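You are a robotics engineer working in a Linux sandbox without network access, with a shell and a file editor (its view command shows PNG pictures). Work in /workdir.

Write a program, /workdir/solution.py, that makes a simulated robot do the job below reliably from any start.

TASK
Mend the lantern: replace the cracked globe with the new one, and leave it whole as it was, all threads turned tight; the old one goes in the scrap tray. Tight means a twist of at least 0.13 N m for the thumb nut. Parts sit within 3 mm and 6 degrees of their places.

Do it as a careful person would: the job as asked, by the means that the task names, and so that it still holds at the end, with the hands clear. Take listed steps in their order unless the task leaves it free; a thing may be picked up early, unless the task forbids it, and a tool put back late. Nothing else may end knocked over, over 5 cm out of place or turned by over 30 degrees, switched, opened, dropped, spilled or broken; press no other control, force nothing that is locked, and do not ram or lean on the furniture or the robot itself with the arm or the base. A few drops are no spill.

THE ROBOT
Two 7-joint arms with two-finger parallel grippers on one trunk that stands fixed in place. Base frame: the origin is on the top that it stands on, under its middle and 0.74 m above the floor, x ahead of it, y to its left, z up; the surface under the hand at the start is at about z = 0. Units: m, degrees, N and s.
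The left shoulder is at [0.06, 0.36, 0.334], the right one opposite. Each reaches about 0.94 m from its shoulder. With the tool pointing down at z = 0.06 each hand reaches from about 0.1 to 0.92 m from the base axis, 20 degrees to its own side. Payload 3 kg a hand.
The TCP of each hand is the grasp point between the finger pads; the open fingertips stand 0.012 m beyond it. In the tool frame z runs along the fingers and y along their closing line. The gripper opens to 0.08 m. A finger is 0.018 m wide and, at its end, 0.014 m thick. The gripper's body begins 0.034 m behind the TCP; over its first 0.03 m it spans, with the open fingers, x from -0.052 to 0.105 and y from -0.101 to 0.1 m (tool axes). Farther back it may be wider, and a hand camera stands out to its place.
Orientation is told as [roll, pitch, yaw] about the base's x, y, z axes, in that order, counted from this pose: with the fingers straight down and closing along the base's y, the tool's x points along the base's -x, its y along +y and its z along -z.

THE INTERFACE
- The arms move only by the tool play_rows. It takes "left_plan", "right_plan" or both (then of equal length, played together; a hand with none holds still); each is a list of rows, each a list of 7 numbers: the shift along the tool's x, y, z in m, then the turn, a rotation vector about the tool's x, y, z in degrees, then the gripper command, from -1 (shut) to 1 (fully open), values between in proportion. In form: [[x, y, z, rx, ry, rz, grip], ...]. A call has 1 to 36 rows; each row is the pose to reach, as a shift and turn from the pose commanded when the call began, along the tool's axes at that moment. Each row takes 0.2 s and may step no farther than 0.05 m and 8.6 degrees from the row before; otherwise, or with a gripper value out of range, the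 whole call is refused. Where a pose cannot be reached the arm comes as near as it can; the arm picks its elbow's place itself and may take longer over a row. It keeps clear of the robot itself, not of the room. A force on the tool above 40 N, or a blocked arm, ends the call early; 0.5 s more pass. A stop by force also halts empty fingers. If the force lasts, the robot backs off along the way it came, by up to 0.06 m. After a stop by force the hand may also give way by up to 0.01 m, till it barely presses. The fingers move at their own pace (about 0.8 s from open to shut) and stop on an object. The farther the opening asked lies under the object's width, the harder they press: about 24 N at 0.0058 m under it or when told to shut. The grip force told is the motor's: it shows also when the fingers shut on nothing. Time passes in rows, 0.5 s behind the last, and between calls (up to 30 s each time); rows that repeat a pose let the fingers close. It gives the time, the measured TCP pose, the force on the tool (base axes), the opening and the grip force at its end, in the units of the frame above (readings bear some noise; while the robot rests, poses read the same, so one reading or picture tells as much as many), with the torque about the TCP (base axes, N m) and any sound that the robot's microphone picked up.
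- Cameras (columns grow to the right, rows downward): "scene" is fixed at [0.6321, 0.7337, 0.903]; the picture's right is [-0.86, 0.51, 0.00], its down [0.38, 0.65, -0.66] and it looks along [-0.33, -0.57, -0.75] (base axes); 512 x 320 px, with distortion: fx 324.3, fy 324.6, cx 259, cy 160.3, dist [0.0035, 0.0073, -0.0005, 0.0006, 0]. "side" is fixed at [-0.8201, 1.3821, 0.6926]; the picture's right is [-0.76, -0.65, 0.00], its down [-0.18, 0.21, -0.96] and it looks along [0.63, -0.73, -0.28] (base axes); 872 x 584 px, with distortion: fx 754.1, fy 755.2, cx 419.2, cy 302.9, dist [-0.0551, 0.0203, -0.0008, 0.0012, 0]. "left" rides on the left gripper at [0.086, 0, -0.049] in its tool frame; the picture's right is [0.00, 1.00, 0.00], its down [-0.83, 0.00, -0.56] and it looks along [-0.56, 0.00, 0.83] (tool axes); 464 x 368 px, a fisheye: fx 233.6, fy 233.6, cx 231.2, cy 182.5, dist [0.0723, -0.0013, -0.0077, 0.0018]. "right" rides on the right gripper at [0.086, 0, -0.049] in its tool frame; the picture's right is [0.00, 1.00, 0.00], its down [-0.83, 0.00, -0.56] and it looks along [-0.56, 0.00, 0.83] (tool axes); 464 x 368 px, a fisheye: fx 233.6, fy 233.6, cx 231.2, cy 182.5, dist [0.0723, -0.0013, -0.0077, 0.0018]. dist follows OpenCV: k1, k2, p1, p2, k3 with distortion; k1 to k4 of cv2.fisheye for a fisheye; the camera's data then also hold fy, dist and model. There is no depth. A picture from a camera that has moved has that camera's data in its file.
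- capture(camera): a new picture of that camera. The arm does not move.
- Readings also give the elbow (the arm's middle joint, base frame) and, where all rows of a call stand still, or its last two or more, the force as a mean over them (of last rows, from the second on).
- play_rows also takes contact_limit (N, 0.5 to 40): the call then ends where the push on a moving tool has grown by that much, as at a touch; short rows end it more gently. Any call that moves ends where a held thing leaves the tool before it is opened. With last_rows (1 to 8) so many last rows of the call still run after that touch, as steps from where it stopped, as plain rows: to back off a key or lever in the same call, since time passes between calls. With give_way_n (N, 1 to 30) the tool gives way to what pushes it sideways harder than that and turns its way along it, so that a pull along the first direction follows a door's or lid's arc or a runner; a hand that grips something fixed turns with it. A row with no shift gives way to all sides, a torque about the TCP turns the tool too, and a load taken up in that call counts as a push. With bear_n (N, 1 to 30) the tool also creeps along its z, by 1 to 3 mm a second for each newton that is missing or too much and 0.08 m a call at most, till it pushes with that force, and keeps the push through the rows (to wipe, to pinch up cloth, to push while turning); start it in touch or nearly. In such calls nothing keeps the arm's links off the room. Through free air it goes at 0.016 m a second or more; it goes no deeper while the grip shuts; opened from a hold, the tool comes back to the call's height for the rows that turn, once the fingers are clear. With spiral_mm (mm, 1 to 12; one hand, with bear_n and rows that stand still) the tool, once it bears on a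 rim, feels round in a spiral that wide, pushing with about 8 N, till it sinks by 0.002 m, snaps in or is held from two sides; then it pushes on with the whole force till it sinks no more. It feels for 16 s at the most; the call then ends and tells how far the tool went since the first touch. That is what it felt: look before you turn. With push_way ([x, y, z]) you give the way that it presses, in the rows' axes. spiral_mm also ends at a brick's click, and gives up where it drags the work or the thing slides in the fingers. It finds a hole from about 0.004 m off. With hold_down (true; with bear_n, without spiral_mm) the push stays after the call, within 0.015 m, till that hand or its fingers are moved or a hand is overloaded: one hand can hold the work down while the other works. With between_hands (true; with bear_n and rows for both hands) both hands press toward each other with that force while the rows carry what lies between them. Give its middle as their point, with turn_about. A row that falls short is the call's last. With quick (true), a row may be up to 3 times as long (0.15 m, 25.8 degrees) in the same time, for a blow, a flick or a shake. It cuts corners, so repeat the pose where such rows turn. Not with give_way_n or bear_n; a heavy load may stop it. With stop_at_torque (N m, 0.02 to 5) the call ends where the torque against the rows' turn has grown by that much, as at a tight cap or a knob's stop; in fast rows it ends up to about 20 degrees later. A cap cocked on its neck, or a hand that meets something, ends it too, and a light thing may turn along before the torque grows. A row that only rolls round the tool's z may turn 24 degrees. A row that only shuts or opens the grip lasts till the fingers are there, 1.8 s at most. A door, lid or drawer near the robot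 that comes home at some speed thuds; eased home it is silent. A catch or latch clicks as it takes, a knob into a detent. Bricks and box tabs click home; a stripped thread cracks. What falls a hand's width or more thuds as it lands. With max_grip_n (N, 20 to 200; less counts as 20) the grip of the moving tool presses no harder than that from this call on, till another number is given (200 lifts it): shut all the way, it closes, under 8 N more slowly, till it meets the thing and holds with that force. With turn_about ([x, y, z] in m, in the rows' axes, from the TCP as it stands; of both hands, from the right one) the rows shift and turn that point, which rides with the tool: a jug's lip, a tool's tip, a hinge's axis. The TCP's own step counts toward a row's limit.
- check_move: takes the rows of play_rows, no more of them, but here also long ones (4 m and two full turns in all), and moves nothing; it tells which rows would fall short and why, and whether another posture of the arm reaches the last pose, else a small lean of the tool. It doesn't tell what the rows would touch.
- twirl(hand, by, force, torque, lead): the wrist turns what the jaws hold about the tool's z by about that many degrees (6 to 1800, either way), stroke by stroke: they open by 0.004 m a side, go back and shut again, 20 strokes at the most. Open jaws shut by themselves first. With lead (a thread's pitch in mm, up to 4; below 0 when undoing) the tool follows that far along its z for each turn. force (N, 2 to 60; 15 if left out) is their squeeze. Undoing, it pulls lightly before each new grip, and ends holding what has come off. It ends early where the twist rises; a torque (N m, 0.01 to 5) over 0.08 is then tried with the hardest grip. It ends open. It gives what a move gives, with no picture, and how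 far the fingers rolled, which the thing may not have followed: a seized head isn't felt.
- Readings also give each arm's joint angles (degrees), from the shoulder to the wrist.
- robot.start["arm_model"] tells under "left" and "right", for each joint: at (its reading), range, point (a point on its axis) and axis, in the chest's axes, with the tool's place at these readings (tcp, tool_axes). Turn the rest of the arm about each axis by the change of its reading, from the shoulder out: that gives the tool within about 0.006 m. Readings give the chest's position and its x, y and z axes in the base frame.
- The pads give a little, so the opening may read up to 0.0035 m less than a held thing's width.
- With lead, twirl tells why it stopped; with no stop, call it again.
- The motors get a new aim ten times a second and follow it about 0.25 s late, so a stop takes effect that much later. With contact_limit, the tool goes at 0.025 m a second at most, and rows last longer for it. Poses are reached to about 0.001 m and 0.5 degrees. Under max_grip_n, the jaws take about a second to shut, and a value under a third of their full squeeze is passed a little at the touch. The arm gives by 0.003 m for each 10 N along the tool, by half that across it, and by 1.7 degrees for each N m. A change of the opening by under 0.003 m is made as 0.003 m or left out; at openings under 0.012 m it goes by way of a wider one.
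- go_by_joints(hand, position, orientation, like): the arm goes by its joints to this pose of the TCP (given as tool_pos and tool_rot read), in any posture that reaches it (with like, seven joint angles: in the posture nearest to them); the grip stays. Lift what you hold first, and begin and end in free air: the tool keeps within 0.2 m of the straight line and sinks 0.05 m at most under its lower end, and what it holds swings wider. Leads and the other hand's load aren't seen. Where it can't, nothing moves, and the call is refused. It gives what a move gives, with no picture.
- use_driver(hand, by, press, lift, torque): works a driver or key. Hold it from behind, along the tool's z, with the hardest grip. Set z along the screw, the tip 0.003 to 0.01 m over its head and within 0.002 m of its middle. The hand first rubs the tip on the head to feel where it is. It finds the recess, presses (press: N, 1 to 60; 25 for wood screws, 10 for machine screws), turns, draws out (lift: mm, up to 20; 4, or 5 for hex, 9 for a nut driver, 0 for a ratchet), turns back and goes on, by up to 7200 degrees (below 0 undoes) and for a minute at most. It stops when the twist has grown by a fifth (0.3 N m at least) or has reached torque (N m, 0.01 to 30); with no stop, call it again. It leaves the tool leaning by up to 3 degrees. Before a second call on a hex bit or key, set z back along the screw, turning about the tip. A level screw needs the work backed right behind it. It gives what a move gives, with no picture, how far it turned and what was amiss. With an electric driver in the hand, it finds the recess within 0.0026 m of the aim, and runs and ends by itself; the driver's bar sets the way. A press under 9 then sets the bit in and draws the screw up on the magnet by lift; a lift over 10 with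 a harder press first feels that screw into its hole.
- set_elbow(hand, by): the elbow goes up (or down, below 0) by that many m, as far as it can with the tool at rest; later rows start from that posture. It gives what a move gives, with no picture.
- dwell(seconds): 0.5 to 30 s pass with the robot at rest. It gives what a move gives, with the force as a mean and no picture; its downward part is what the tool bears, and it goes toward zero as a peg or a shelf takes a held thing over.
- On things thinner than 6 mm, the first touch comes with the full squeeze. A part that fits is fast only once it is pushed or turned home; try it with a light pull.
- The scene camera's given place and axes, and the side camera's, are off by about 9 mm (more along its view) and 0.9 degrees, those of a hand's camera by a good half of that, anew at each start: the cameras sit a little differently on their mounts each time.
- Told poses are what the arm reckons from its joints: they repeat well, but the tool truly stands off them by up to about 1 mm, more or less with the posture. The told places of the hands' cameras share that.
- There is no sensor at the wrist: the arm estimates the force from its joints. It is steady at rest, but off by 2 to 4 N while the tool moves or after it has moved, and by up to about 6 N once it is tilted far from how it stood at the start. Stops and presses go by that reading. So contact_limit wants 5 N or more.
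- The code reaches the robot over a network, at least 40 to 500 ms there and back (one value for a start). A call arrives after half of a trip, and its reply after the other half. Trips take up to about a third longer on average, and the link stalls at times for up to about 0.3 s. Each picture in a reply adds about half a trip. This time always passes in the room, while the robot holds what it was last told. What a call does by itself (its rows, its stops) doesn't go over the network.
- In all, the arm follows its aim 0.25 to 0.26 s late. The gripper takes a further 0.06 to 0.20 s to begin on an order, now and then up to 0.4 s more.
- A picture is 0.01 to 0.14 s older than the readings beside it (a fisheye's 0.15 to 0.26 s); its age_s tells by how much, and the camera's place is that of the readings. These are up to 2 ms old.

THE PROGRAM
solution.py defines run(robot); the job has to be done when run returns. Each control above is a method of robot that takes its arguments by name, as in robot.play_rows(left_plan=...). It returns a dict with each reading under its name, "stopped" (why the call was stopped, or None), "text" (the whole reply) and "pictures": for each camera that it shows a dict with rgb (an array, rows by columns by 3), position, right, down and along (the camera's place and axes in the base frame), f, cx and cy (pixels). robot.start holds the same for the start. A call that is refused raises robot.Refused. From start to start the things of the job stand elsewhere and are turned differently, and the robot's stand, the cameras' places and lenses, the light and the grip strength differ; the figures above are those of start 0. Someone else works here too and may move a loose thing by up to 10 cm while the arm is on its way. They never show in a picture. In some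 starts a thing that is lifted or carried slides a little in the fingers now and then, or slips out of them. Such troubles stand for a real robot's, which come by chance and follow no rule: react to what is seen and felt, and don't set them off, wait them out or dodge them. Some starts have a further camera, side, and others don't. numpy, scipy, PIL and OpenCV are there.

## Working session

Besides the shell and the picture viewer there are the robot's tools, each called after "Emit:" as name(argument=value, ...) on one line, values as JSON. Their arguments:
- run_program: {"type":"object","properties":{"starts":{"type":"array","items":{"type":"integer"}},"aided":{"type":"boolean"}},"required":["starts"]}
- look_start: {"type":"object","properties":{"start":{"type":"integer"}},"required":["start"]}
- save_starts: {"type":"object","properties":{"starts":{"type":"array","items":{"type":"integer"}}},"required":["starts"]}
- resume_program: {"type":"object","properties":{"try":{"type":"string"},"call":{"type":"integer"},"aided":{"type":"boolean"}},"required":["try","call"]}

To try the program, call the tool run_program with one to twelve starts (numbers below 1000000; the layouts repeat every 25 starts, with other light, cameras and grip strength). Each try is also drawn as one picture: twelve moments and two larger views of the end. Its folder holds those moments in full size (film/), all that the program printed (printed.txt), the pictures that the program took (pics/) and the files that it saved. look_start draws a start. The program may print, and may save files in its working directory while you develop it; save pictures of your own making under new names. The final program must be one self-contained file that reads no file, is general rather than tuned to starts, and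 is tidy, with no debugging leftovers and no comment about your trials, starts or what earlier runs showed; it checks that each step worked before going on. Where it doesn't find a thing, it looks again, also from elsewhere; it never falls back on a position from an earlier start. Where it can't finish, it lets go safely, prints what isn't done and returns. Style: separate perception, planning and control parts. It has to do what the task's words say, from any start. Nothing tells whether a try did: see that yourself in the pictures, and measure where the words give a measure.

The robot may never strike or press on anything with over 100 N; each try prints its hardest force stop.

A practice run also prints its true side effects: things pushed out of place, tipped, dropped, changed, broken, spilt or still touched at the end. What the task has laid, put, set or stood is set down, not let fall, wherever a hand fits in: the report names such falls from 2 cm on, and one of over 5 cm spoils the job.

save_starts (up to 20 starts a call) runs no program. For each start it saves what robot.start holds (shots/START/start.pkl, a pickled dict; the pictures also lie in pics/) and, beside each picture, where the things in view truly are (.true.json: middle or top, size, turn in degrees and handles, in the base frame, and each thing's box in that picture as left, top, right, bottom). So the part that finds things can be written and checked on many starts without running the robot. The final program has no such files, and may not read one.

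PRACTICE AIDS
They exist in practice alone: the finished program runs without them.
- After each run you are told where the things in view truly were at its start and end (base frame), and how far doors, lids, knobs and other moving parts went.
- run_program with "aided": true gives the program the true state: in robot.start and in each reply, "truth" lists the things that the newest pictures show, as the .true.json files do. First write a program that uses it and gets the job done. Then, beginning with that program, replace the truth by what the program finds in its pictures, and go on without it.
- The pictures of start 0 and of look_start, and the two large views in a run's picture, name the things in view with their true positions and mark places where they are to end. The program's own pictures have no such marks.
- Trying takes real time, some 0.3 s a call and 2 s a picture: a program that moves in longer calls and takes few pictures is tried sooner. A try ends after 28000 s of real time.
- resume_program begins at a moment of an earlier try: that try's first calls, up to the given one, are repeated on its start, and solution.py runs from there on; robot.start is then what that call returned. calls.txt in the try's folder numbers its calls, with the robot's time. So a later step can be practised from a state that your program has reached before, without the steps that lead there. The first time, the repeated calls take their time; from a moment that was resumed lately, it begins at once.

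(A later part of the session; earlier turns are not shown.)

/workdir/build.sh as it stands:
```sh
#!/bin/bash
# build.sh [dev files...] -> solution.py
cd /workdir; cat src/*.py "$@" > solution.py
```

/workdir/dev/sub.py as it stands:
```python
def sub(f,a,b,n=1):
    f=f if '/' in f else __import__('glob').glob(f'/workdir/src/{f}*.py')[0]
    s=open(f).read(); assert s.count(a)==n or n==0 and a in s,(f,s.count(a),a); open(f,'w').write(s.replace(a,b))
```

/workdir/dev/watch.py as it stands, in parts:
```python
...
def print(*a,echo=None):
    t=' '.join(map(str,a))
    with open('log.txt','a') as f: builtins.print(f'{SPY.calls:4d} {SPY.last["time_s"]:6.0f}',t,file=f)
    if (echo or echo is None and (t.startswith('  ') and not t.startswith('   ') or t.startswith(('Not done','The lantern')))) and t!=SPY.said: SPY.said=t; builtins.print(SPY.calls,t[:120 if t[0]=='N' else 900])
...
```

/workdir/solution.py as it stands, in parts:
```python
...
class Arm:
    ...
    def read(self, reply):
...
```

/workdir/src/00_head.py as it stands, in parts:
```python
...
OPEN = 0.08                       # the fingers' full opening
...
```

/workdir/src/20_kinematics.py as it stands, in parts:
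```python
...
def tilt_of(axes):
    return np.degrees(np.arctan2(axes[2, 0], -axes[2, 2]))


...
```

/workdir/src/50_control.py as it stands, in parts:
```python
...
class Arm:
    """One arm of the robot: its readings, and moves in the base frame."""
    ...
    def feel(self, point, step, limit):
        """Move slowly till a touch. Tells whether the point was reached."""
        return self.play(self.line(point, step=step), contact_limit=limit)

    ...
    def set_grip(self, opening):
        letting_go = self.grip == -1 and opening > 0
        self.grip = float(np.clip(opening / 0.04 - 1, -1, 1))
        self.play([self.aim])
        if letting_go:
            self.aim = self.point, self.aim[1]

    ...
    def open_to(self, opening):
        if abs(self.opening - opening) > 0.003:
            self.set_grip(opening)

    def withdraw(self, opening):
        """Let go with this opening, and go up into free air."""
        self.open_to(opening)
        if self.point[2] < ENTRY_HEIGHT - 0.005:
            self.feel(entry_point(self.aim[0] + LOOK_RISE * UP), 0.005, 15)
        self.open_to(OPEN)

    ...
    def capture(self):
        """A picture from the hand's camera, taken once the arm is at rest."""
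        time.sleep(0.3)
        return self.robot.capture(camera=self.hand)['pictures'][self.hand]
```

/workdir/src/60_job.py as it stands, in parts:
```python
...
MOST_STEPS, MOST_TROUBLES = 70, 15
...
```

```bash
cd /workdir; cat src/51_handler.py src/60_job.py
```

```text
# Views of the table for the right hand, mirrored for the left: the camera's place, the hand's heading.
SURVEY = (((0.38, -0.45, 0.56), 180.), ((0.60, -0.28, 0.56), 90.), ((0.32, -0.12, 0.56), 150.), ((0.28, 0.10, 0.54), 100.))
MEETING = np.array([0.42, 0., 0.42])    # where one hand passes a part to the other
AROUND = grid(0.132, 0.004)     # the shifts by which a thing may have been moved


@dataclass
class Load:
    """What a hand has hold of."""
    arm: Arm
    part: Part
    grasp: Grasp
    stack: dict     # the feet of the part and its riders, from the part's foot
    places: list    # where it came from, and where it was to go
    lost: bool = False

    def foot(self):
        """Where the part's foot is, if it has not slid."""
        return self.arm.point - grasp_point(0, self.arm.heading, self.grasp)

    def gone(self):
        """Whether the part has left the fingers, or that place of it where they held it."""
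        width = self.grasp.width or self.part.width
        self.lost |= abs(self.arm.opening - width) > min(0.005, 0.7 * width) or 'left the tool' in str(self.arm.stopped)
        return self.lost


class Handler:
    """Looks at parts and moves them, and keeps track of where they are."""

    def __init__(self, robot):
        self.arms = {hand: Arm(robot, hand) for hand in HANDS}
        self.random = np.random.default_rng(0)
        unknown = np.all([np.linalg.norm(map_points() - ARM_FOOT * m, axis=-1) > 0.19 for m in MIRROR.values()], 0)
        self.world = World(TALL * unknown, unknown)
        self.sight = self.first_edges = self.first_bare = None
        self.load = None
        self.missing = []                                # things that are not known to be at their places
        self.turned = dict.fromkeys(WHOLE + (NEW_GLOBE,), 0.)
        self.attempt, self.failed = None, []             # parts with their plans

    def planner(self, slack=1.):
        return Planner(self.world, self.random, slack, self.failed)

    def postures(self):
        return {hand: arm.joints for hand, arm in self.arms.items()}

    def present(self, arm, slack, world=None):
        """The arm as it stands, as the one way to go on from."""
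        return Ways(world or self.world, arm.hand, slack, joints=arm.joints[None], point=arm.aim[0][None],
                    heading=np.array([arm.heading]), tilt=np.array([arm.tilt]))

    # Moves that keep clear of what is known

    def by_joints(self, arm, goal):
        route = self.planner().route(arm.hand, arm.joints, goal, idle=self.arms[other(arm.hand)].joints)
        if route is None:
            raise Trouble(f'there is no way for the {arm.hand} arm')
        arm.go(route)

    def rest(self, arm):
        if np.abs(arm.joints - self.world.rest(arm.hand)).max() > 6:
            self.by_joints(arm, self.world.rest(arm.hand))

    def travel(self, arm, goal):
        """Put the other arm out of the way and take this one to a posture."""
        self.rest(self.arms[other(arm.hand)])
        self.by_joints(arm, goal)

    def check_way(self, arm, point, turn=0., **check):
        if not len(self.present(arm, 0.02).follow(point[None], turn, **check)):
            raise Trouble(f'the way of the {arm.hand} hand is not free')

    def glide(self, arm, point, turn=0., step=0.03, **check):
        """Move the tool along a straight line. While a part is hemmed in, the hand feels its way down."""
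        self.check_way(arm, point, turn, **check)
        if self.world.cramped and point[2] < arm.point[2] - 0.01 and not arm.feel(point, 0.005, 12):
            raise Trouble(f'the {arm.hand} hand met something')
        arm.move(point, turn, step)

    # Looking

    def picture_from(self, arm, points, headings, tilt):
        """A picture from one of these poses of the tool; None if the arm gets to none."""
        ways = self.planner().postures(arm.hand, points, headings, tilt, 200)
        for joints in ways.best(3, np.abs(ways['joints'] - arm.joints).max(1) / 40)['joints']:
            try:
                self.travel(arm, joints)
                return arm.capture()
            except Trouble as trouble:
                print(f'  {trouble}')
        return None

    def look_round(self, scatter):
        """Views of the whole table, from about the usual places."""
        pictures = {hand: [] for hand in HANDS}
        for hand in HANDS[::-1]:
            for place, heading in SURVEY:
                heading *= MIRROR[hand][1]
                place = place * MIRROR[hand] + self.random.uniform(-scatter, scatter, 3) * LEVEL
                point = place - tool_axes(heading, CAMERA_TILT) @ CAMERA
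                picture = self.picture_from(self.arms[hand], [point], [heading], CAMERA_TILT)
                pictures[hand] += [picture] if picture else []
        if not (self.sight or all(pictures.values())):
            raise Trouble('the hands cannot look over the table')
        self.sight = self.sight or Sight(pictures)
        return [self.sight.view(hand, picture) for hand, some in pictures.items() for picture in some]

    def survey(self):
        """Find the lantern, the tray and the new globe, and map all else."""
        for arm in self.arms.values():
            arm.move(np.append(arm.point[:2], 0.48))
        views = []
        for scatter in (0., 0.08, 0.15):
            views += self.look_round(scatter)
            top, feet = table_top(views), {}
            for stack in ({part: part.seat * UP for part in WHOLE}, {TRAY: 0 * UP}, {NEW_GLOBE: 0 * UP}):
                shift = self.sight.search(views, stack, top, feet.items())
                if shift is None:
                    print(f'  the {next(iter(stack)).name} is not to be seen')
                    break
                feet |= shifted(stack, shift)
            else:
                self.world = World(clutter_heights(views, top, feet), top).changed(feet)
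                self.first_edges, self.first_bare = edge_density(views, feet.items()), bare_share(views, feet)
                return
        raise Trouble('not all things of the job are to be seen')

    def look(self, arm):
        return self.sight.view(arm.hand, arm.capture(), arm.opening)

    def look_down(self, place):
        """Views of a place from above, from two sides. There are fewer where no hand gets there."""
        views, headings = [], np.arange(0., 360., 30)
        for aside, height in ((0., 0.26), (0.1, 0.3), (0.15, 0.4)):
            for arm in sorted(self.arms.values(), key=lambda arm: np.linalg.norm(arm.point - place)):
                while len(views) < 2:
                    picture = self.picture_from(arm, place * LEVEL + height * UP + aside * level(headings), headings, 0.)
                    if picture is None:
                        break
                    views.append(self.sight.view(arm.hand, picture))
                    headings = headings[np.abs(wrapped(headings - arm.heading)) > 80]
        return views

    def locate(self, view, thing, whole=True):
        """Correct the place of a thing and of all on the same spot. Gives those that the view does not show."""
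        if thing in self.world.lying:
            return [] if self.confirm([view], thing, self.world.feet[thing], 0.012) else [thing]
        spot = self.world.stack(thing)
        stack = {part: foot for part, foot in spot.items() if part not in self.world.lying}
        shift = self.sight.find([view], stack, AROUND, self.world.others(spot))
        if shift is None:
            return [part for part in stack if not part.fit][:1] or list(stack)
        self.world.feet |= shifted(spot, shift * LEVEL)
        top = max(stack, key=lambda part: stack[part][2] + part.height * (part is not ROD))
        return [top] if whole and top.fit and len(stack) > 1 and not self.sight.shows(view, shifted(stack, shift), top) else []

    def check_place(self, arm, thing, whole=True):
        """See that a thing is about where it should be, and correct its place."""
        before = self.world.feet[thing]
        self.missing = self.locate(self.look(arm), thing, whole)
        if self.missing:
            raise Trouble(f'the {self.missing[0].name} is not to be seen')
        if np.linalg.norm(self.world.feet[thing] - before) > 0.02:
            raise Trouble(f'the {thing.name} has been moved')

    # Finding what is missing

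    def poses(self, views, part, places, grain):
        """How the part may rest at these places of the table, or on what is near them, the likeliest first."""
        feet, others = self.world.feet, self.world.others(self.missing + [part])
        bare, free, fall, found = [view.without(others) for view in views], places[apart(places, others)], FALLS[part], []
        for looks, lean in ((part, 0), (fall.looks, fall.lean)):
            found += self.sight.find_fallen(bare, looks, free, lean, grain)
        base = {REFLECTOR: OLD_GLOBE, HOOD: None}.get(part, LANTERN)
        if base and base not in self.world.lying and np.linalg.norm(places - feet[base] * LEVEL, axis=1).min(initial=1) < 0.03:
            seat = feet[base] + (part.seat - base.seat) * UP
            reach, askew = (0.003, 25) if part is NUT else (0.021, 10)
            places = np.concatenate([seat + grid(reach, 0.003) + rise * UP for rise in (0, 0.004, 0.008)])
            for lean in (0, askew):
                found += self.sight.find_fallen(views, part, places, lean, grain)
        least = RESTS[part] if grain == 'fine' else 0.2
        return [pose for score, pose in sorted(found, key=lambda entry: -entry[0]) if score > least]

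    def confirm(self, views, part, place, reach=0.045):
        """Note how the part rests, if these close views show it so near the place."""
        world = self.world
        poses = views and self.poses(views, part, place * LEVEL + grid(reach, 0.003), 'fine')
        if not poses:
            return False
        place, (heading, lean) = poses[0][:3], poses[0][3:]
        world.lying.pop(part, None)
        if place[2] > 0.03:
            world.feet[part] = place + (part.fit.height - part.height / 2) * np.sin(np.radians(lean)) * level(heading)
        else:
            world.feet[part] = place * LEVEL + TRAY_FLOOR * UP * (TRAY in world.things_at(place))
        if lean > 8 or part is not NUT and LANTERN in world.things_at(place):
            world.lying[part] = heading, FALLS[part].lean
        return True

    def trace(self, views, thing):
        """Search the views for a thing, and take a closer look where it seems to be. Tells whether it is there."""
        world, seen = self.world, []
        if not thing.fit:
            stack = shifted(world.stack(thing), -world.feet[thing])
            shift = self.sight.search(views, stack, world.open, world.others(stack))
            world.feet |= {} if shift is None else shifted(stack, shift)
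            return shift is not None
        if thing is GUARD:    # from afar its wires only show as edges where there were none
            news = (edge_density(views, world.others(self.missing)) - self.first_edges) * world.open
            places = map_points().reshape(-1, 3)[np.argsort(-news, axis=None)]
        else:
            places = [pose[:3] for pose in self.poses(views, thing, covered(views, world.open, self.first_bare), 'coarse')]
        for place in places:
            if len(seen) < 3 and all(np.linalg.norm((place - before)[:2]) > 2 * thing.radius for before in seen):
                seen.append(place)
                if self.confirm(self.look_down(place), thing, place):
                    return True
        return False

    def seek(self):
        """Look for the first thing that is missing: from above its last place, then all over the table."""
        thing, place = self.missing[0], self.world.feet[self.missing[0]]
        views, stack = self.look_down(place), self.world.stack(thing)
        stacked = LANTERN in stack or TRAY in stack or (thing is OLD_GLOBE and REFLECTOR in stack)
        if views and stacked and thing not in self.world.lying and not self.locate(views[0], thing):
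            self.missing = [part for part in self.missing if part not in stack]
        elif (thing.fit and self.confirm(views, thing, place)
              or any(self.trace(self.look_round(scatter), thing) for scatter in (0., 0.1))):
            self.missing.remove(thing)
        else:
            raise Trouble(f'the {thing.name} is nowhere to be seen')

    # Taking

    def close_in(self, arm, entry, thing, grasp, rise=0.):
        """Go to a posture over a thing, down to where the hand looks at it, and correct its place.

        The grasp is that of a part whose foot is so far above the thing's.
        """
        self.travel(arm, entry)
        if arm.point[2] > look_point(self.world.feet[thing] + rise * UP, arm.heading, grasp)[2] + 0.03:
            self.check_place(arm, thing, whole=False)
            self.glide(arm, look_point(self.world.feet[thing] + rise * UP, arm.heading, grasp), skip=self.world.stack(thing))
        self.check_place(arm, thing)

    def approach(self, part, plan):
        """Bring the open fingers round the part. Gives the arm."""
        arm, grasp, feet = self.arms[plan.hand], plan.grasp, self.world.feet
        there, lie, turn = self.world.stack(part), self.world.lying.get(part), 0.
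        self.attempt = part, plan
        self.close_in(arm, plan.entry, part, grasp)
        if grasp.put:
            heading, lean = self.world.lying.get(part, (0, 0))
            turn = (heading - lie[0] + 90) % 180 - 90 if lean == 90 else wrapped(heading - lie[0]) * (lean < 180)
            if lean != lie[1] or abs(turn) > 20:
                raise Trouble(f'the {part.name} lies otherwise than it seemed')
        point, above = (place(feet[part], arm.heading + turn, grasp) for place in (grasp_point, look_point))
        self.check_way(arm, point, turn, skip=there)
        arm.open_to(grasp.ajar)
        arm.move(point + (1 if self.world.cramped else 0.7) * (above - point), turn)
        if not (arm.feel(point, 0.005, 12) or np.linalg.norm(arm.point - point) < 0.003):
            raise Trouble(f'the fingers met something on their way to the {part.name}')
        arm.settle(point)
        return arm

    def take(self, part, plan):
        arm, world = self.approach(part, plan), self.world
        arm.shut_on(part, plan.grasp)
        foot = world.feet[part]
        self.load = Load(arm, part, plan.grasp, {thing: world.feet.pop(thing) - foot for thing in world.riders(part)}, [foot])
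        for thing in self.load.stack:
            world.lying.pop(thing, None)

    def way_on(self, goals, turns):
        """The best way to take the load to one of the goals, or None."""
        load = self.load
        world = self.world.changed(shifted(load.stack, load.foot()))
        for slack in (*SLACKS, 0.1) if len(goals) else ():
            ways = Planner(world, self.random, slack).carry_ways(self.present(load.arm, slack, world), load.part, load.grasp,
                                                                 np.array(goals), np.array(turns), 500)
< truncated lines 282-322 >
... limit in ((max(meeting, goal[2] + 0.004), 0.005, 12), *long_way, (goal[2] - 0.006, 0.0008, 8)):
            if height + rise < arm.aim[0][2] - 0.0005:
                arrived = arm.feel(np.append(arm.aim[0][:2], height + rise), step, limit)
                self.check_load()
                if not arrived:
                    return self.load.foot()[2] - goal[2]
        self.load.lost = True
        raise Trouble(f'nothing bears the {self.load.part.name}')

    def lower(self, goal, beneath):
        """Set the load on its goal. Where it stops short, see whether it has slid, or else feel for the hole."""
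        load, arm, gaps = self.load, self.load.arm, [1.]
        fits = any(thing is not TRAY for thing in beneath)
        meeting = load.part.meets + 0.004 if LANTERN in beneath else goal[2] + 0.012 * fits
        moved = fits
        for _ in range(6):
            if moved:
                point = grasp_point(np.append(goal[:2], load.foot()[2]), arm.heading, load.grasp)
                self.glide(arm, point, step=0.005, skip=beneath)
                arm.settle(point)
            gaps.append(self.sink(goal, meeting))
            if gaps[-1] < 0.003 or not fits and gaps[-2] - 0.002 < gaps[-1] < 0.025:
                return
            moved = fits and self.right_load()
            if fits and not moved and load.foot()[2] < meeting:
                arm.seek_hole()
        raise Trouble(f'the {load.part.name} does not go down')

    def leave(self, arm, part, grasp):
        """Let go of a part, see that it stands where it should, and go up."""
        there = self.world.stack(part)
        arm.set_grip(grasp.ajar)
        self.glide(arm, look_point(self.world.feet[part], arm.heading, grasp), skip=there)
        arm.open_to(OPEN)
        if part not in self.missing:
            self.check_place(arm, part)
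        self.glide(arm, entry_point(arm.aim[0]), skip=there)

    def carry(self, way):
        """Take the load to its goal, set it there and let go. A part that was tipped has to be looked for anew."""
        load, goal, stops = self.load, way['goal'], way['stops']
        tipped, beneath = load.grasp.put, self.world.things_at(goal)
        load.places.append(goal)
        if LANTERN in self.world.things_at(load.foot()):
            self.draw_off(stops[1, :3])
            stops = stops[2:]
        load.grasp = load.grasp.put or load.grasp
        self.turned[load.part] += way['turn']
        load.arm.move_through(stops)
        self.lower(goal, beneath)
        self.world.feet |= shifted(load.stack, goal)
        self.world.cramped.pop(load.part, None)
        self.load, self.missing = None, [load.part] if tipped else []
        self.leave(load.arm, load.part, load.grasp)

    def move_part(self, part, grasps, goals, turns=ANY_TURN, slacks=SLACKS):
        """Take a part to one of the goals. Tells whether there was a way.

        Each hand has its own small error, so the one that is to fit a part first looks for itself at what it goes on.
        """
        plan = first_plan(self.planner(slack).transfer(part, grasps, goals, self.postures(), turns) for slack in slacks)
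        if plan is None:
            return False
        arm, feet, goal = self.arms[plan.hand], self.world.feet, plan.goal
        for base in [thing for thing in self.world.things_at(goal) if thing not in (TRAY, part)][:1]:
            self.attempt = part, plan
            self.close_in(arm, plan.exit, base, plan.grasp, goal[2] - feet[base][2])
            self.glide(arm, entry_point(arm.aim[0]), skip=self.world.stack(base))
            goal, goals = np.append(feet[base][:2], goal[2]), []
        self.take(part, plan)
        way = self.way_on([goal], turns) or self.way_on([goal, *goals], ANY_TURN)
        if way is None:
            raise Trouble(f'there is no way on for the {part.name}')
        self.carry(way)
        return True

    def pass_on(self):
        """Hold the load out sideways, and let the other hand take it by the far end, with the fingers crossed."""
        load, planner = self.load, self.planner()
        giver, taker, top = load.arm, self.arms[other(load.arm.hand)], load.part.loose[0]
        heading = 90 * MIRROR[giver.hand][1]
        along = tool_axes(heading, 92.)[:, 2]
        meet = MEETING + (load.grasp.height + top.height - load.part.height) * along
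        offer = planner.postures(giver.hand, [MEETING], [heading], 92, 300)
        ready = planner.postures(taker.hand, [meet + 0.09 * along], [-heading], 88, 300)
        offer, ready = (ways.best(1, np.abs(ways['joints'] - REST).max(1) / 100)['joints'][0] for ways in (offer, ready))
        self.travel(giver, offer + np.eye(7)[6] * (90 if offer[6] < -45 else -90))
        self.check_load()
        self.by_joints(taker, ready)
        meet += giver.point - MEETING
        taker.move(meet + 0.04 * along)
        taker.feel(meet, 0.005, 12)
        taker.shut_on(load.part, top)
        self.load = replace(load, arm=taker, grasp=top)
        giver.set_grip(load.grasp.ajar)
        giver.move(giver.aim[0] - 0.09 * along, step=0.01)
        giver.open_to(OPEN)
        self.rest(giver)
        self.check_load()

    def turn_over(self, part, grasp):
        """Lift a part that lies upside down, and bring it into the other hand the right way up. Tells whether there was a way."""
        plan = first_plan(self.planner(slack).taking(part, grasp) for slack in SLACKS)
        if plan is None:
            return False
        self.take(part, plan)
        arm = self.load.arm
        arm.move(entry_point(arm.aim[0]))
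        try:
            self.pass_on()
        except Trouble:
            if self.load.arm is arm and not self.load.gone():
                self.arms[other(arm.hand)].open_to(OPEN)
                self.travel(arm, plan.entry)
            raise
        return True

    # After a trouble

    def put_away(self):
        """Set the load down where it came from, or else on any free spot."""
        self.rest(self.arms[other(self.load.arm.hand)])
        origin = self.load.places[0]
        back = [origin] * (LANTERN not in self.world.things_at(origin))
        way = self.way_on(back, ANY_TURN) or self.way_on(self.world.free_spots(self.load.part), ANY_TURN)
        if way is None:
            raise Trouble(f'there is no way to put the {self.load.part.name} down')
        self.carry(way)

    def set_down(self):
        """Lower whatever is still between the fingers, on the spot, till it touches."""
        arm = self.load.arm
        if 0.002 < arm.opening < OPEN - 0.003:
            with suppress(Trouble):
                arm.feel(arm.aim[0] - (self.load.foot()[2] + 0.006) * UP, 0.002, 8)

    def recover(self):
        """Account for a load that has slipped out or has not left its place, and get empty hands into free air."""
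        load = self.load
        if load and load.gone():
            self.set_down()
        elif self.attempt:
            self.failed.append(self.attempt)
        if load and (load.gone() or np.linalg.norm(load.foot() - load.places[0]) < 0.003):
            under = [place for place in load.places if np.linalg.norm((load.foot() - place) * LEVEL) < 0.035]
            self.world.feet |= shifted(load.stack, under[0] if under else load.foot() * LEVEL)
            self.load, self.missing = None, list(load.stack)
        opening, self.attempt = self.attempt[1].grasp.ajar if self.attempt else OPEN, None
        for arm in () if self.load else self.arms.values():
            with suppress(Trouble):
                arm.withdraw(opening)

    def finish(self):
        """Set down what is still held, and take the hands out of the way."""
        if self.load:
            self.load.lost = True
            self.recover()
        for arm in self.arms.values():
            with suppress(Trouble):
                self.rest(arm)


# ---------------------------------------------------------------- the job

SYMMETRY = {GUARD: 90, HOOD: 30}    # turns that leave a part as it was
MOST_STEPS, MOST_TROUBLES = 70, 15


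class Job:
    """The steps of the job. Each is chosen by where the parts are, so that a failed one is taken up again."""

    def __init__(self, robot):
        self.handler = Handler(robot)
        self.thread = Thread(self.handler)
        self.spots = None
        self.in_the_way = False    # whether the new globe has to go to another spot first

    @property
    def world(self):
        return self.handler.world

    def on_lantern(self, part):
        return part in self.world.stack(LANTERN)

    def seat(self, part):
        return self.thread.foot() if part is NUT else self.world.feet[LANTERN] + part.seat * UP

    def look_over(self):
        self.handler.survey()
        self.spots = self.handler.planner().share_out_table(self.handler.postures())
        place = self.world.feet[NEW_GLOBE]
        self.in_the_way = np.linalg.norm(self.spots.get(NEW_GLOBE, place) - place) > 0.001

    def make_room(self):
        self.park(NEW_GLOBE, NEW_GLOBE.loose)
        self.in_the_way = False

    def no_way(self, part):
        """Give up on a part for now. Next time a hand may feel its way closer to what hems it in."""
        self.world.cramped[part] = min(self.world.cramped.get(part, 0) + 0.012, 0.036)
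        raise Trouble(f'there is no way to move the {part.name}')

    def stage(self, part, grasps, goal):
        """Move a part to a spot from which it can be taken to the goal."""
        for slack in SLACKS:
            spots = self.handler.planner(slack).spots_in_reach(part, grasps, goal, self.world.free_spots(part))
            if self.handler.move_part(part, part.loose, spots):
                return
        self.no_way(part)

    def park(self, part, grasps):
        """Move a part to the spot that is kept for it, or else to any free one. Tells whether there was a way."""
        free = self.world.free_spots(part)
        kept = [spot for spot in free if part in self.spots and np.linalg.norm(spot - self.spots[part]) < 0.022]
        return self.handler.move_part(part, grasps, kept, slacks=SLACKS[:2]) or self.handler.move_part(part, grasps, free)

    def take_off(self, part):
        if part is NUT:
            self.thread.undone -= 720    # should it not come off, it is undone some more
        if not self.park(part, [part.fit]):
            if self.on_lantern(NEW_GLOBE):
                raise Trouble(f'there is no way to take off the {part.name}')
            self.stage(NEW_GLOBE, [NEW_GLOBE.fit], self.seat(NEW_GLOBE))

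    def shift(self, part):
        """Move a fallen part, as it lies, to where there is room to stand it up. Tells whether there was a way."""
        handler, fall, heading = self.handler, FALLS[part], self.world.lying[part][0]
        grasps = [grasp for grasp in fall.shifts if handler.planner(SLACKS[-1]).taking(part, grasp)]
        return any(handler.move_part(part, grasps, handler.planner().roomy_spots(part, fall.rights[0], heading + turn), [turn])
                   for turn in handler.random.permutation(ANY_TURN[1::3]) if grasps)

    def stand_up(self, part):
        """Set a part upright on the table. It has fallen over, or rests askew on the lantern or the cracked globe."""
        fall = FALLS[part]
        if self.on_lantern(part):
            self.take_off(part)
            return
        if self.world.feet[part][2] > 0.03:
            righted = self.park(part, ASKEW_GRASPS)
        elif fall.lean == 180:
            righted = self.handler.turn_over(part, *fall.rights) or self.shift(part)
        else:
            righted = self.park(part, fall.rights) or self.shift(part)
        if not righted:
            self.no_way(part)

    def fit(self, part):
        if part is NUT:
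            self.thread.undone = THREAD
        move, goal = self.handler.move_part, self.seat(part)
        turns = ANY_TURN[(ANY_TURN + self.handler.turned[part]) % SYMMETRY.get(part, 15) == 0]
        if part is REFLECTOR and OLD_GLOBE not in self.world.stack(part):
            top = self.world.feet[OLD_GLOBE] + (REFLECTOR.seat - OLD_GLOBE.seat) * UP
            if not move(part, part.loose, [top]):
                self.no_way(part)
        elif not (move(part, [part.fit], [goal], turns, SLACKS[:2]) or move(part, [part.fit], [goal])):
            self.stage(part, [part.fit], goal)

    def scrap(self):
        self.handler.missing = [TRAY]
        self.handler.seek()
        goal = self.world.feet[TRAY] + TRAY_FLOOR * UP
        if not self.handler.move_part(OLD_GLOBE, OLD_GLOBE.loose, [goal]):
            self.stage(OLD_GLOBE, OLD_GLOBE.loose, goal)

    def steps_left(self):
        """What is still to be done, in its order: each step in words and as a function."""
        handler, steps = self.handler, []
        if self.spots is None:
            return [('find the things and mend the lantern', self.look_over)]
        if handler.load:
            return [(f'put down the {handler.load.part.name}', handler.put_away)]
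        if handler.missing:
            steps.append((f'look for the {handler.missing[0].name}', handler.seek))
        steps += [(f'stand the {part.name} up', partial(self.stand_up, part)) for part in self.world.lying
                  if not (part is OLD_GLOBE and TRAY in self.world.stack(part) and self.on_lantern(REFLECTOR))]
        if self.in_the_way:
            steps.append(('move the new globe aside', self.make_room))
        old = self.on_lantern(OLD_GLOBE)
        if old and self.on_lantern(NUT) and self.thread.undone < OFF_THREAD:
            steps.append(('undo the thumb nut', self.thread.undo))
        steps += [(f'take off the {part.name}', partial(self.take_off, part))
                  for part in (NUT, HOOD, GUARD, OLD_GLOBE) if old and self.on_lantern(part)]
        for part in (NEW_GLOBE, REFLECTOR, OLD_GLOBE, GUARD, HOOD, NUT):
            if part is OLD_GLOBE and TRAY not in self.world.stack(part):
                steps.append(('put the cracked globe in the tray', self.scrap))
            if part is not OLD_GLOBE and (old or not self.on_lantern(part)):
                steps.append((f'put on the {part.name}', partial(self.fit, part)))
        if old or not self.thread.tight:
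            steps.append(('tighten the thumb nut', self.thread.tighten))
        return steps

    def run(self):
        troubles = 0
        for _ in range(MOST_STEPS):
            steps = self.steps_left()
            if not steps or troubles == MOST_TROUBLES:
                break
            words, step = steps[0]
            print(words)
            try:
                step()
            except Exception as trouble:    # whatever went wrong, the hands have to be made safe
                print(f'  {trouble}')
                troubles += 1
                self.handler.recover()
        left = [words for words, _ in self.steps_left()]
        self.handler.finish()
        print('Not done: ' + '; '.join(left) if left else 'The lantern is mended.')


def run(robot):
    Job(robot).run()
```

```bash
cd /workdir; ls -d runs/056* tries/056* */056* 2>/dev/null | head -20; f=$(ls -d */056_start318 2>/dev/null | head -1); echo $f; grep -n "" $f/printed.txt | cut -c1-170 | sed -n 1,60p
```

```text
runs/056_start301
runs/056_start301
runs/056_start308
runs/056_start308
runs/056_start314
runs/056_start314
runs/056_start315
runs/056_start315
runs/056_start316
runs/056_start316
runs/056_start317
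runs/056_start317
runs/056_start318
runs/056_start318
runs/056_start319
runs/056_start319
runs/056_start321
runs/056_start321
runs/056_start322
runs/056_start322
runs/056_start318
1:50   the right hand did not get there: stopped in row 5 (right hand): the held thing left the tool; the commanded pose is now the measured one
2:125   the left hand did not get there: stopped in row 4 (left hand): the held thing left the tool; the commanded pose is now the measured one
3:139   the left arm did not get to its posture: False
4:181   the new globe has slipped out of the fingers
5:232   the left arm did not get to its posture: False
6:298   the new globe is nowhere to be seen
7:339   the left arm did not get to its posture: False
8:376   the new globe is nowhere to be seen
9:1488 Not done: look for the new globe; move the new globe aside; undo the thumb nut; take off the thumb nut; take off the hoo
```

```bash
cd /workdir; sed -n 278,326p src/51_handler.py; cat src/00_head.py; cat dev/sub.py
```

```text
        world = self.world.changed(shifted(load.stack, load.foot()))
        for slack in (*SLACKS, 0.1) if len(goals) else ():
            ways = Planner(world, self.random, slack).carry_ways(self.present(load.arm, slack, world), load.part, load.grasp,
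                                                                 np.array(goals), np.array(turns), 500)
            if len(ways):
                return ways.best(1, ways['effort']).first()
        return None

    def check_load(self):
        if self.load.gone():
            raise Trouble(f'the {self.load.part.name} has slipped out of the fingers')

    def draw_off(self, point):
        """Lift the load off the rod, and see at first that the lantern stays behind."""
        arm, part = self.load.arm, self.load.part
        start = arm.aim[0]
        free = arm.feel(start + 0.014 * UP, 0.005, 12)
        self.check_load()
        if free and part is NUT:
            free = not self.sight.raised(self.look(arm).without([(NUT, self.load.foot())]), self.world.stack(LANTERN))
        if not free:
            arm.move(start, step=0.002)
            raise Trouble(f'the {part.name} does not come off')
        self.check_load()
        arm.move(point)

    # Placing

    def right_load(self):
        """See how the load sits in the fingers. If it has slid, allow for that. Tells whether it had."""
        load, arm = self.load, self.load.arm
        foot = load.foot()
        shift, lean = self.sight.hold(self.look(arm), shifted(load.stack, foot))
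        if np.linalg.norm(shift * [1, 1, 1.5]) < 0.003 and abs(lean) < 3:
            return False
        self.glide(arm, arm.aim[0] + 0.008 * UP, step=0.01, skip=self.world.things_at(foot))
        arm.tilt -= lean
        load.grasp = Grasp(arm.tilt, load.grasp.height - shift[2], load.grasp.short + shift @ level(arm.heading))
        return True

    def sink(self, goal, meeting):
        """Lower the load till it is borne, slowly where it meets the lantern or its goal. Gives the gap that is left."""
        arm, rise = self.load.arm, self.load.grasp.height
        long_way = [(meeting - 0.012, 0.002, 12), (goal[2] + 0.004, 0.005, 12)] * int(meeting > goal[2] + 0.016)
        for height, step, limit in ((max(meeting, goal[2] + 0.004), 0.005, 12), *long_way, (goal[2] - 0.006, 0.0008, 8)):
            if height + rise < arm.aim[0][2] - 0.0005:
                arrived = arm.feel(np.append(arm.aim[0][:2], height + rise), step, limit)
                self.check_load()
                if not arrived:
"""Mend the lantern: take it apart, change the globe, scrap the old one, put it together again.

The file has five parts: what is known of the things, the arms' kinematics, perception,
planning and control. The job itself is at the end. Units are m, degrees, N and s.
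"""
import time
from contextlib import suppress
from copy import copy
from dataclasses import dataclass, replace
from functools import partial

import cv2
import numpy as np
from scipy import ndimage
from scipy.spatial.transform import Rotation

HANDS = ('left', 'right')
UP = np.array([0., 0., 1.])
LEVEL = np.array([1., 1., 0.])    # takes the height out of a shift
OPEN = 0.08                       # the fingers' full opening


class Trouble(Exception):
    """A step did not work out."""


def sub(f,a,b,n=1):
    f=f if '/' in f else __import__('glob').glob(f'/workdir/src/{f}*.py')[0]
    s=open(f).read(); assert s.count(a)==n or n==0 and a in s,(f,s.count(a),a); open(f,'w').write(s.replace(a,b))
```

```bash
cd /workdir; sed -n 172,192p runs/056_start318/calls.txt | cut -c1-260; ls runs/056_start318 | head; grep -n "ajar" src/10_things.py | head
```

```text
172 419.2 s capture
173 421.6 s play_rows
174 422.5 s capture
175 424.2 s play_rows
176 427.1 s play_rows
177 428.4 s play_rows
178 429.6 s play_rows
179 431.8 s play_rows
180 437.6 s play_rows
181 438.6 s play_rows
182 444.2 s play_rows
183 450.5 s play_rows
184 458.2 s play_rows
185 459.4 s play_rows
186 461.7 s go_by_joints
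187 463.6 s go_by_joints
188 465.4 s go_by_joints
189 466.3 s capture
190 468.6 s go_by_joints
191 470.5 s go_by_joints
192 471.3 s capture
calls.txt
film
film.png
log.txt
p001_r_survey.pkl
p001_r_survey.png
p002_r_survey.pkl
p002_r_survey.png
p003_r_survey.pkl
p003_r_survey.png
11:    ajar: float = OPEN   # the opening before the grasp; if under the width, the fingers hold by pressing outward
113:         GUARD: on_its_side(GUARD, CAGE, 105, ((0.099, -20),), (0,), 0.066, width=0.0037, ajar=0.035),
115:                                 Drum(.04, .0091, .036, 'green', False)), (Grasp(0, 0.0445),), width=0.058, ajar=0.047),
```

```bash
cd /workdir; grep -n -E "^ *(17[5-9]|18[0-9]) " runs/056_start318/log.txt | cut -c1-230 | head -30; sed -n 1,30p src/10_things.py
```

```text
81: 179    432       shut new globe 54.7
82: 179    432      carry high False turn 30.0 goal [0.3  0.12 0.  ]
83: 181    438       [stop] play_rows stopped in row 1 (left hand): the held thing left the tool; the commanded pose is now the measured one
84: 181    439   the new globe has slipped out of the fingers
85: 182    439       [stop] play_rows stopped in row 23 (left hand): the force on the tool changed by as much as was asked; the commanded pose now l
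86: 185    459      recovered; missing ['new globe'] load None
87: 185    459 look for the new globe
88: 189    465       [truth] p033_l_seek new globe off [-32.0, -18.0, 206.0] tilt 114
# ---------------------------------------------------------------- the things

@dataclass(frozen=True)
class Grasp:
    tilt: float        # of the fingers from straight down
    height: float      # of the TCP over the part's foot
    short: float = 0.  # how far the TCP stays short of the part's axis
    spin: float = None   # for a part that lies: the hand's heading from that of its axis
    put: 'Grasp' = None  # and what the grasp has become when the part is set down
    width: float = None  # between the pads, where that is not the part's usual one
    ajar: float = OPEN   # the opening before the grasp; if under the width, the fingers hold by pressing outward


@dataclass(frozen=True)
class Drum:
    """An upright cylinder in a thing's shape. One without height is a ring."""
    radius: float
    bottom: float
    top: float
    colour: str = ''   # none for a ring or hole that hides nothing
    edged: bool = True
    offset: tuple = (0., 0., 0.)


@dataclass(frozen=True, eq=False)
class Part:
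    name: str
    radius: float
    height: float
    shape: tuple
```

```bash
cd /workdir/dev; python3 - <<'E'
from sub import sub
sub('50','''        """Let go with this opening, and go up into free air."""
        self.open_to(opening)
''','''        """Let go with this opening, and go up into free air. Fingers that are caught inside a thing are drawn out shut."""
        self.open_to(opening)
        if self.opening < opening - 0.01:
            self.set_grip(0)
            self.feel(self.aim[0] - 0.05 * self.aim[1][:, 2], 0.005, 15)
''')
sub('60','''            if not steps or troubles == MOST_TROUBLES:''','''            if not steps or troubles >= MOST_TROUBLES:''')
sub('60','''                troubles += 1
''','''                troubles += 3 if step == self.handler.seek else 1    # a search in vain has already looked everywhere twice
''')
E
cat > e70.py <<'E'


def run(robot):
    arm = Arm(robot, 'left')
    print('start', arm.point.round(3), tilt_of(arm.axes), arm.opening)
    arm.tilt = tilt_of(arm.axes)
    arm.grip = -1
    call = arm.call
    def spy(control, aim=None, **a):
        r = call(control, aim, **a)
        print(control, arm.point.round(3), 'open', arm.opening, arm.stopped, [(t.get('name'), t.get('middle')) for t in r.get('truth', []) if 'new' in str(t.get('name'))])
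        return r
    arm.call = spy
    arm.withdraw(OPEN)
    arm.capture()
E
cd ..; ./build.sh dev/e70.py
```

```text
(no output)
```

Emit:
resume_program(try="056_start318", call=182, aided=true)

```text
start 318: the program ran to its end; ended at 466 s after 6 calls; force stops 0; side effects: none; picture: runs/057_start318/film.png
truly, at the start (base frame, m): lantern base middle [0.17, 0.196, 0.095], turned -94.0 degrees; new globe middle [0.029, 0.105, 0.035], turned -114.0 degrees; lantern reflector middle [0.17, 0.199, 0.126], turned -94.0 degrees; wire guard middle [0.17, 0.199, 0.101], turned -94.0 degrees; lantern hood middle [0.17, 0.199, 0.158], turned -94.0 degrees; thumb nut middle [0.17, 0.199, 0.186], turned -94.0 degrees; cracked globe middle [0.17, 0.199, 0.087], turned -94.0 degrees; lamp scrap top [0.142, -0.061, 0.004], turned -105.0 degrees; leaflet middle [0.432, 0.428, 0.133], turned -109.0 degrees; spare globes box middle [0.55, -0.1, 0.045], turned -89.0 degrees
truly, at the end (base frame, m): lantern base middle [0.17, 0.196, 0.095], turned -94.0 degrees; new globe middle [0.301, 0.12, 0.035], turned 15.0 degrees; lantern reflector middle [0.17, 0.199, 0.126], turned -94.0 degrees; wire guard middle [0.17, 0.199, 0.101], turned -94.0 degrees; lantern hood middle [0.17, 0.199, 0.158], turned -94.0 degrees; thumb nut middle [0.17, 0.199, 0.186], turned -94.0 degrees; cracked globe middle [0.17, 0.199, 0.087], turned -94.0 degrees; lamp scrap top [0.142, -0.061, 0.004], turned -105.0 degrees; scrap tray middle [0.142, -0.061, 0.018], turned -105.0 degrees; spare globes box middle [0.55, -0.1, 0.045], turned -89.0 degrees; leaflet middle [0.432, 0.428, 0.133], turned -109.0 degrees
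start [0.3   0.117 0.074] 66.99999999999999 0.0
play_rows [0.3   0.117 0.076] open 0.0235 False [('new globe', None)]
play_rows [0.299 0.117 0.074] open 0.0 False [('new globe', None)]
play_rows [0.288 0.073 0.093] open 0.0 False [('new globe', None)]
play_rows [0.289 0.072 0.237] open 0.0 False [('new globe', None)]
play_rows [0.289 0.072 0.238] open 0.0799 False [('new globe', None)]
```

```bash
cd /workdir; ./build.sh; python3 -c "import ast,sys; ast.parse(open('solution.py').read()); import solution; print('ok')"; wc -l solution.py; grep -n -i -E "truth|open\(|pickle|debug|aided|start [0-9]|trial" solution.py | head; rm -rf old/src_ctx9; cp -r src old/src_ctx9; cp solution.py old/solution_ctx9_a.py
```

```text
ok
2043 solution.py
```

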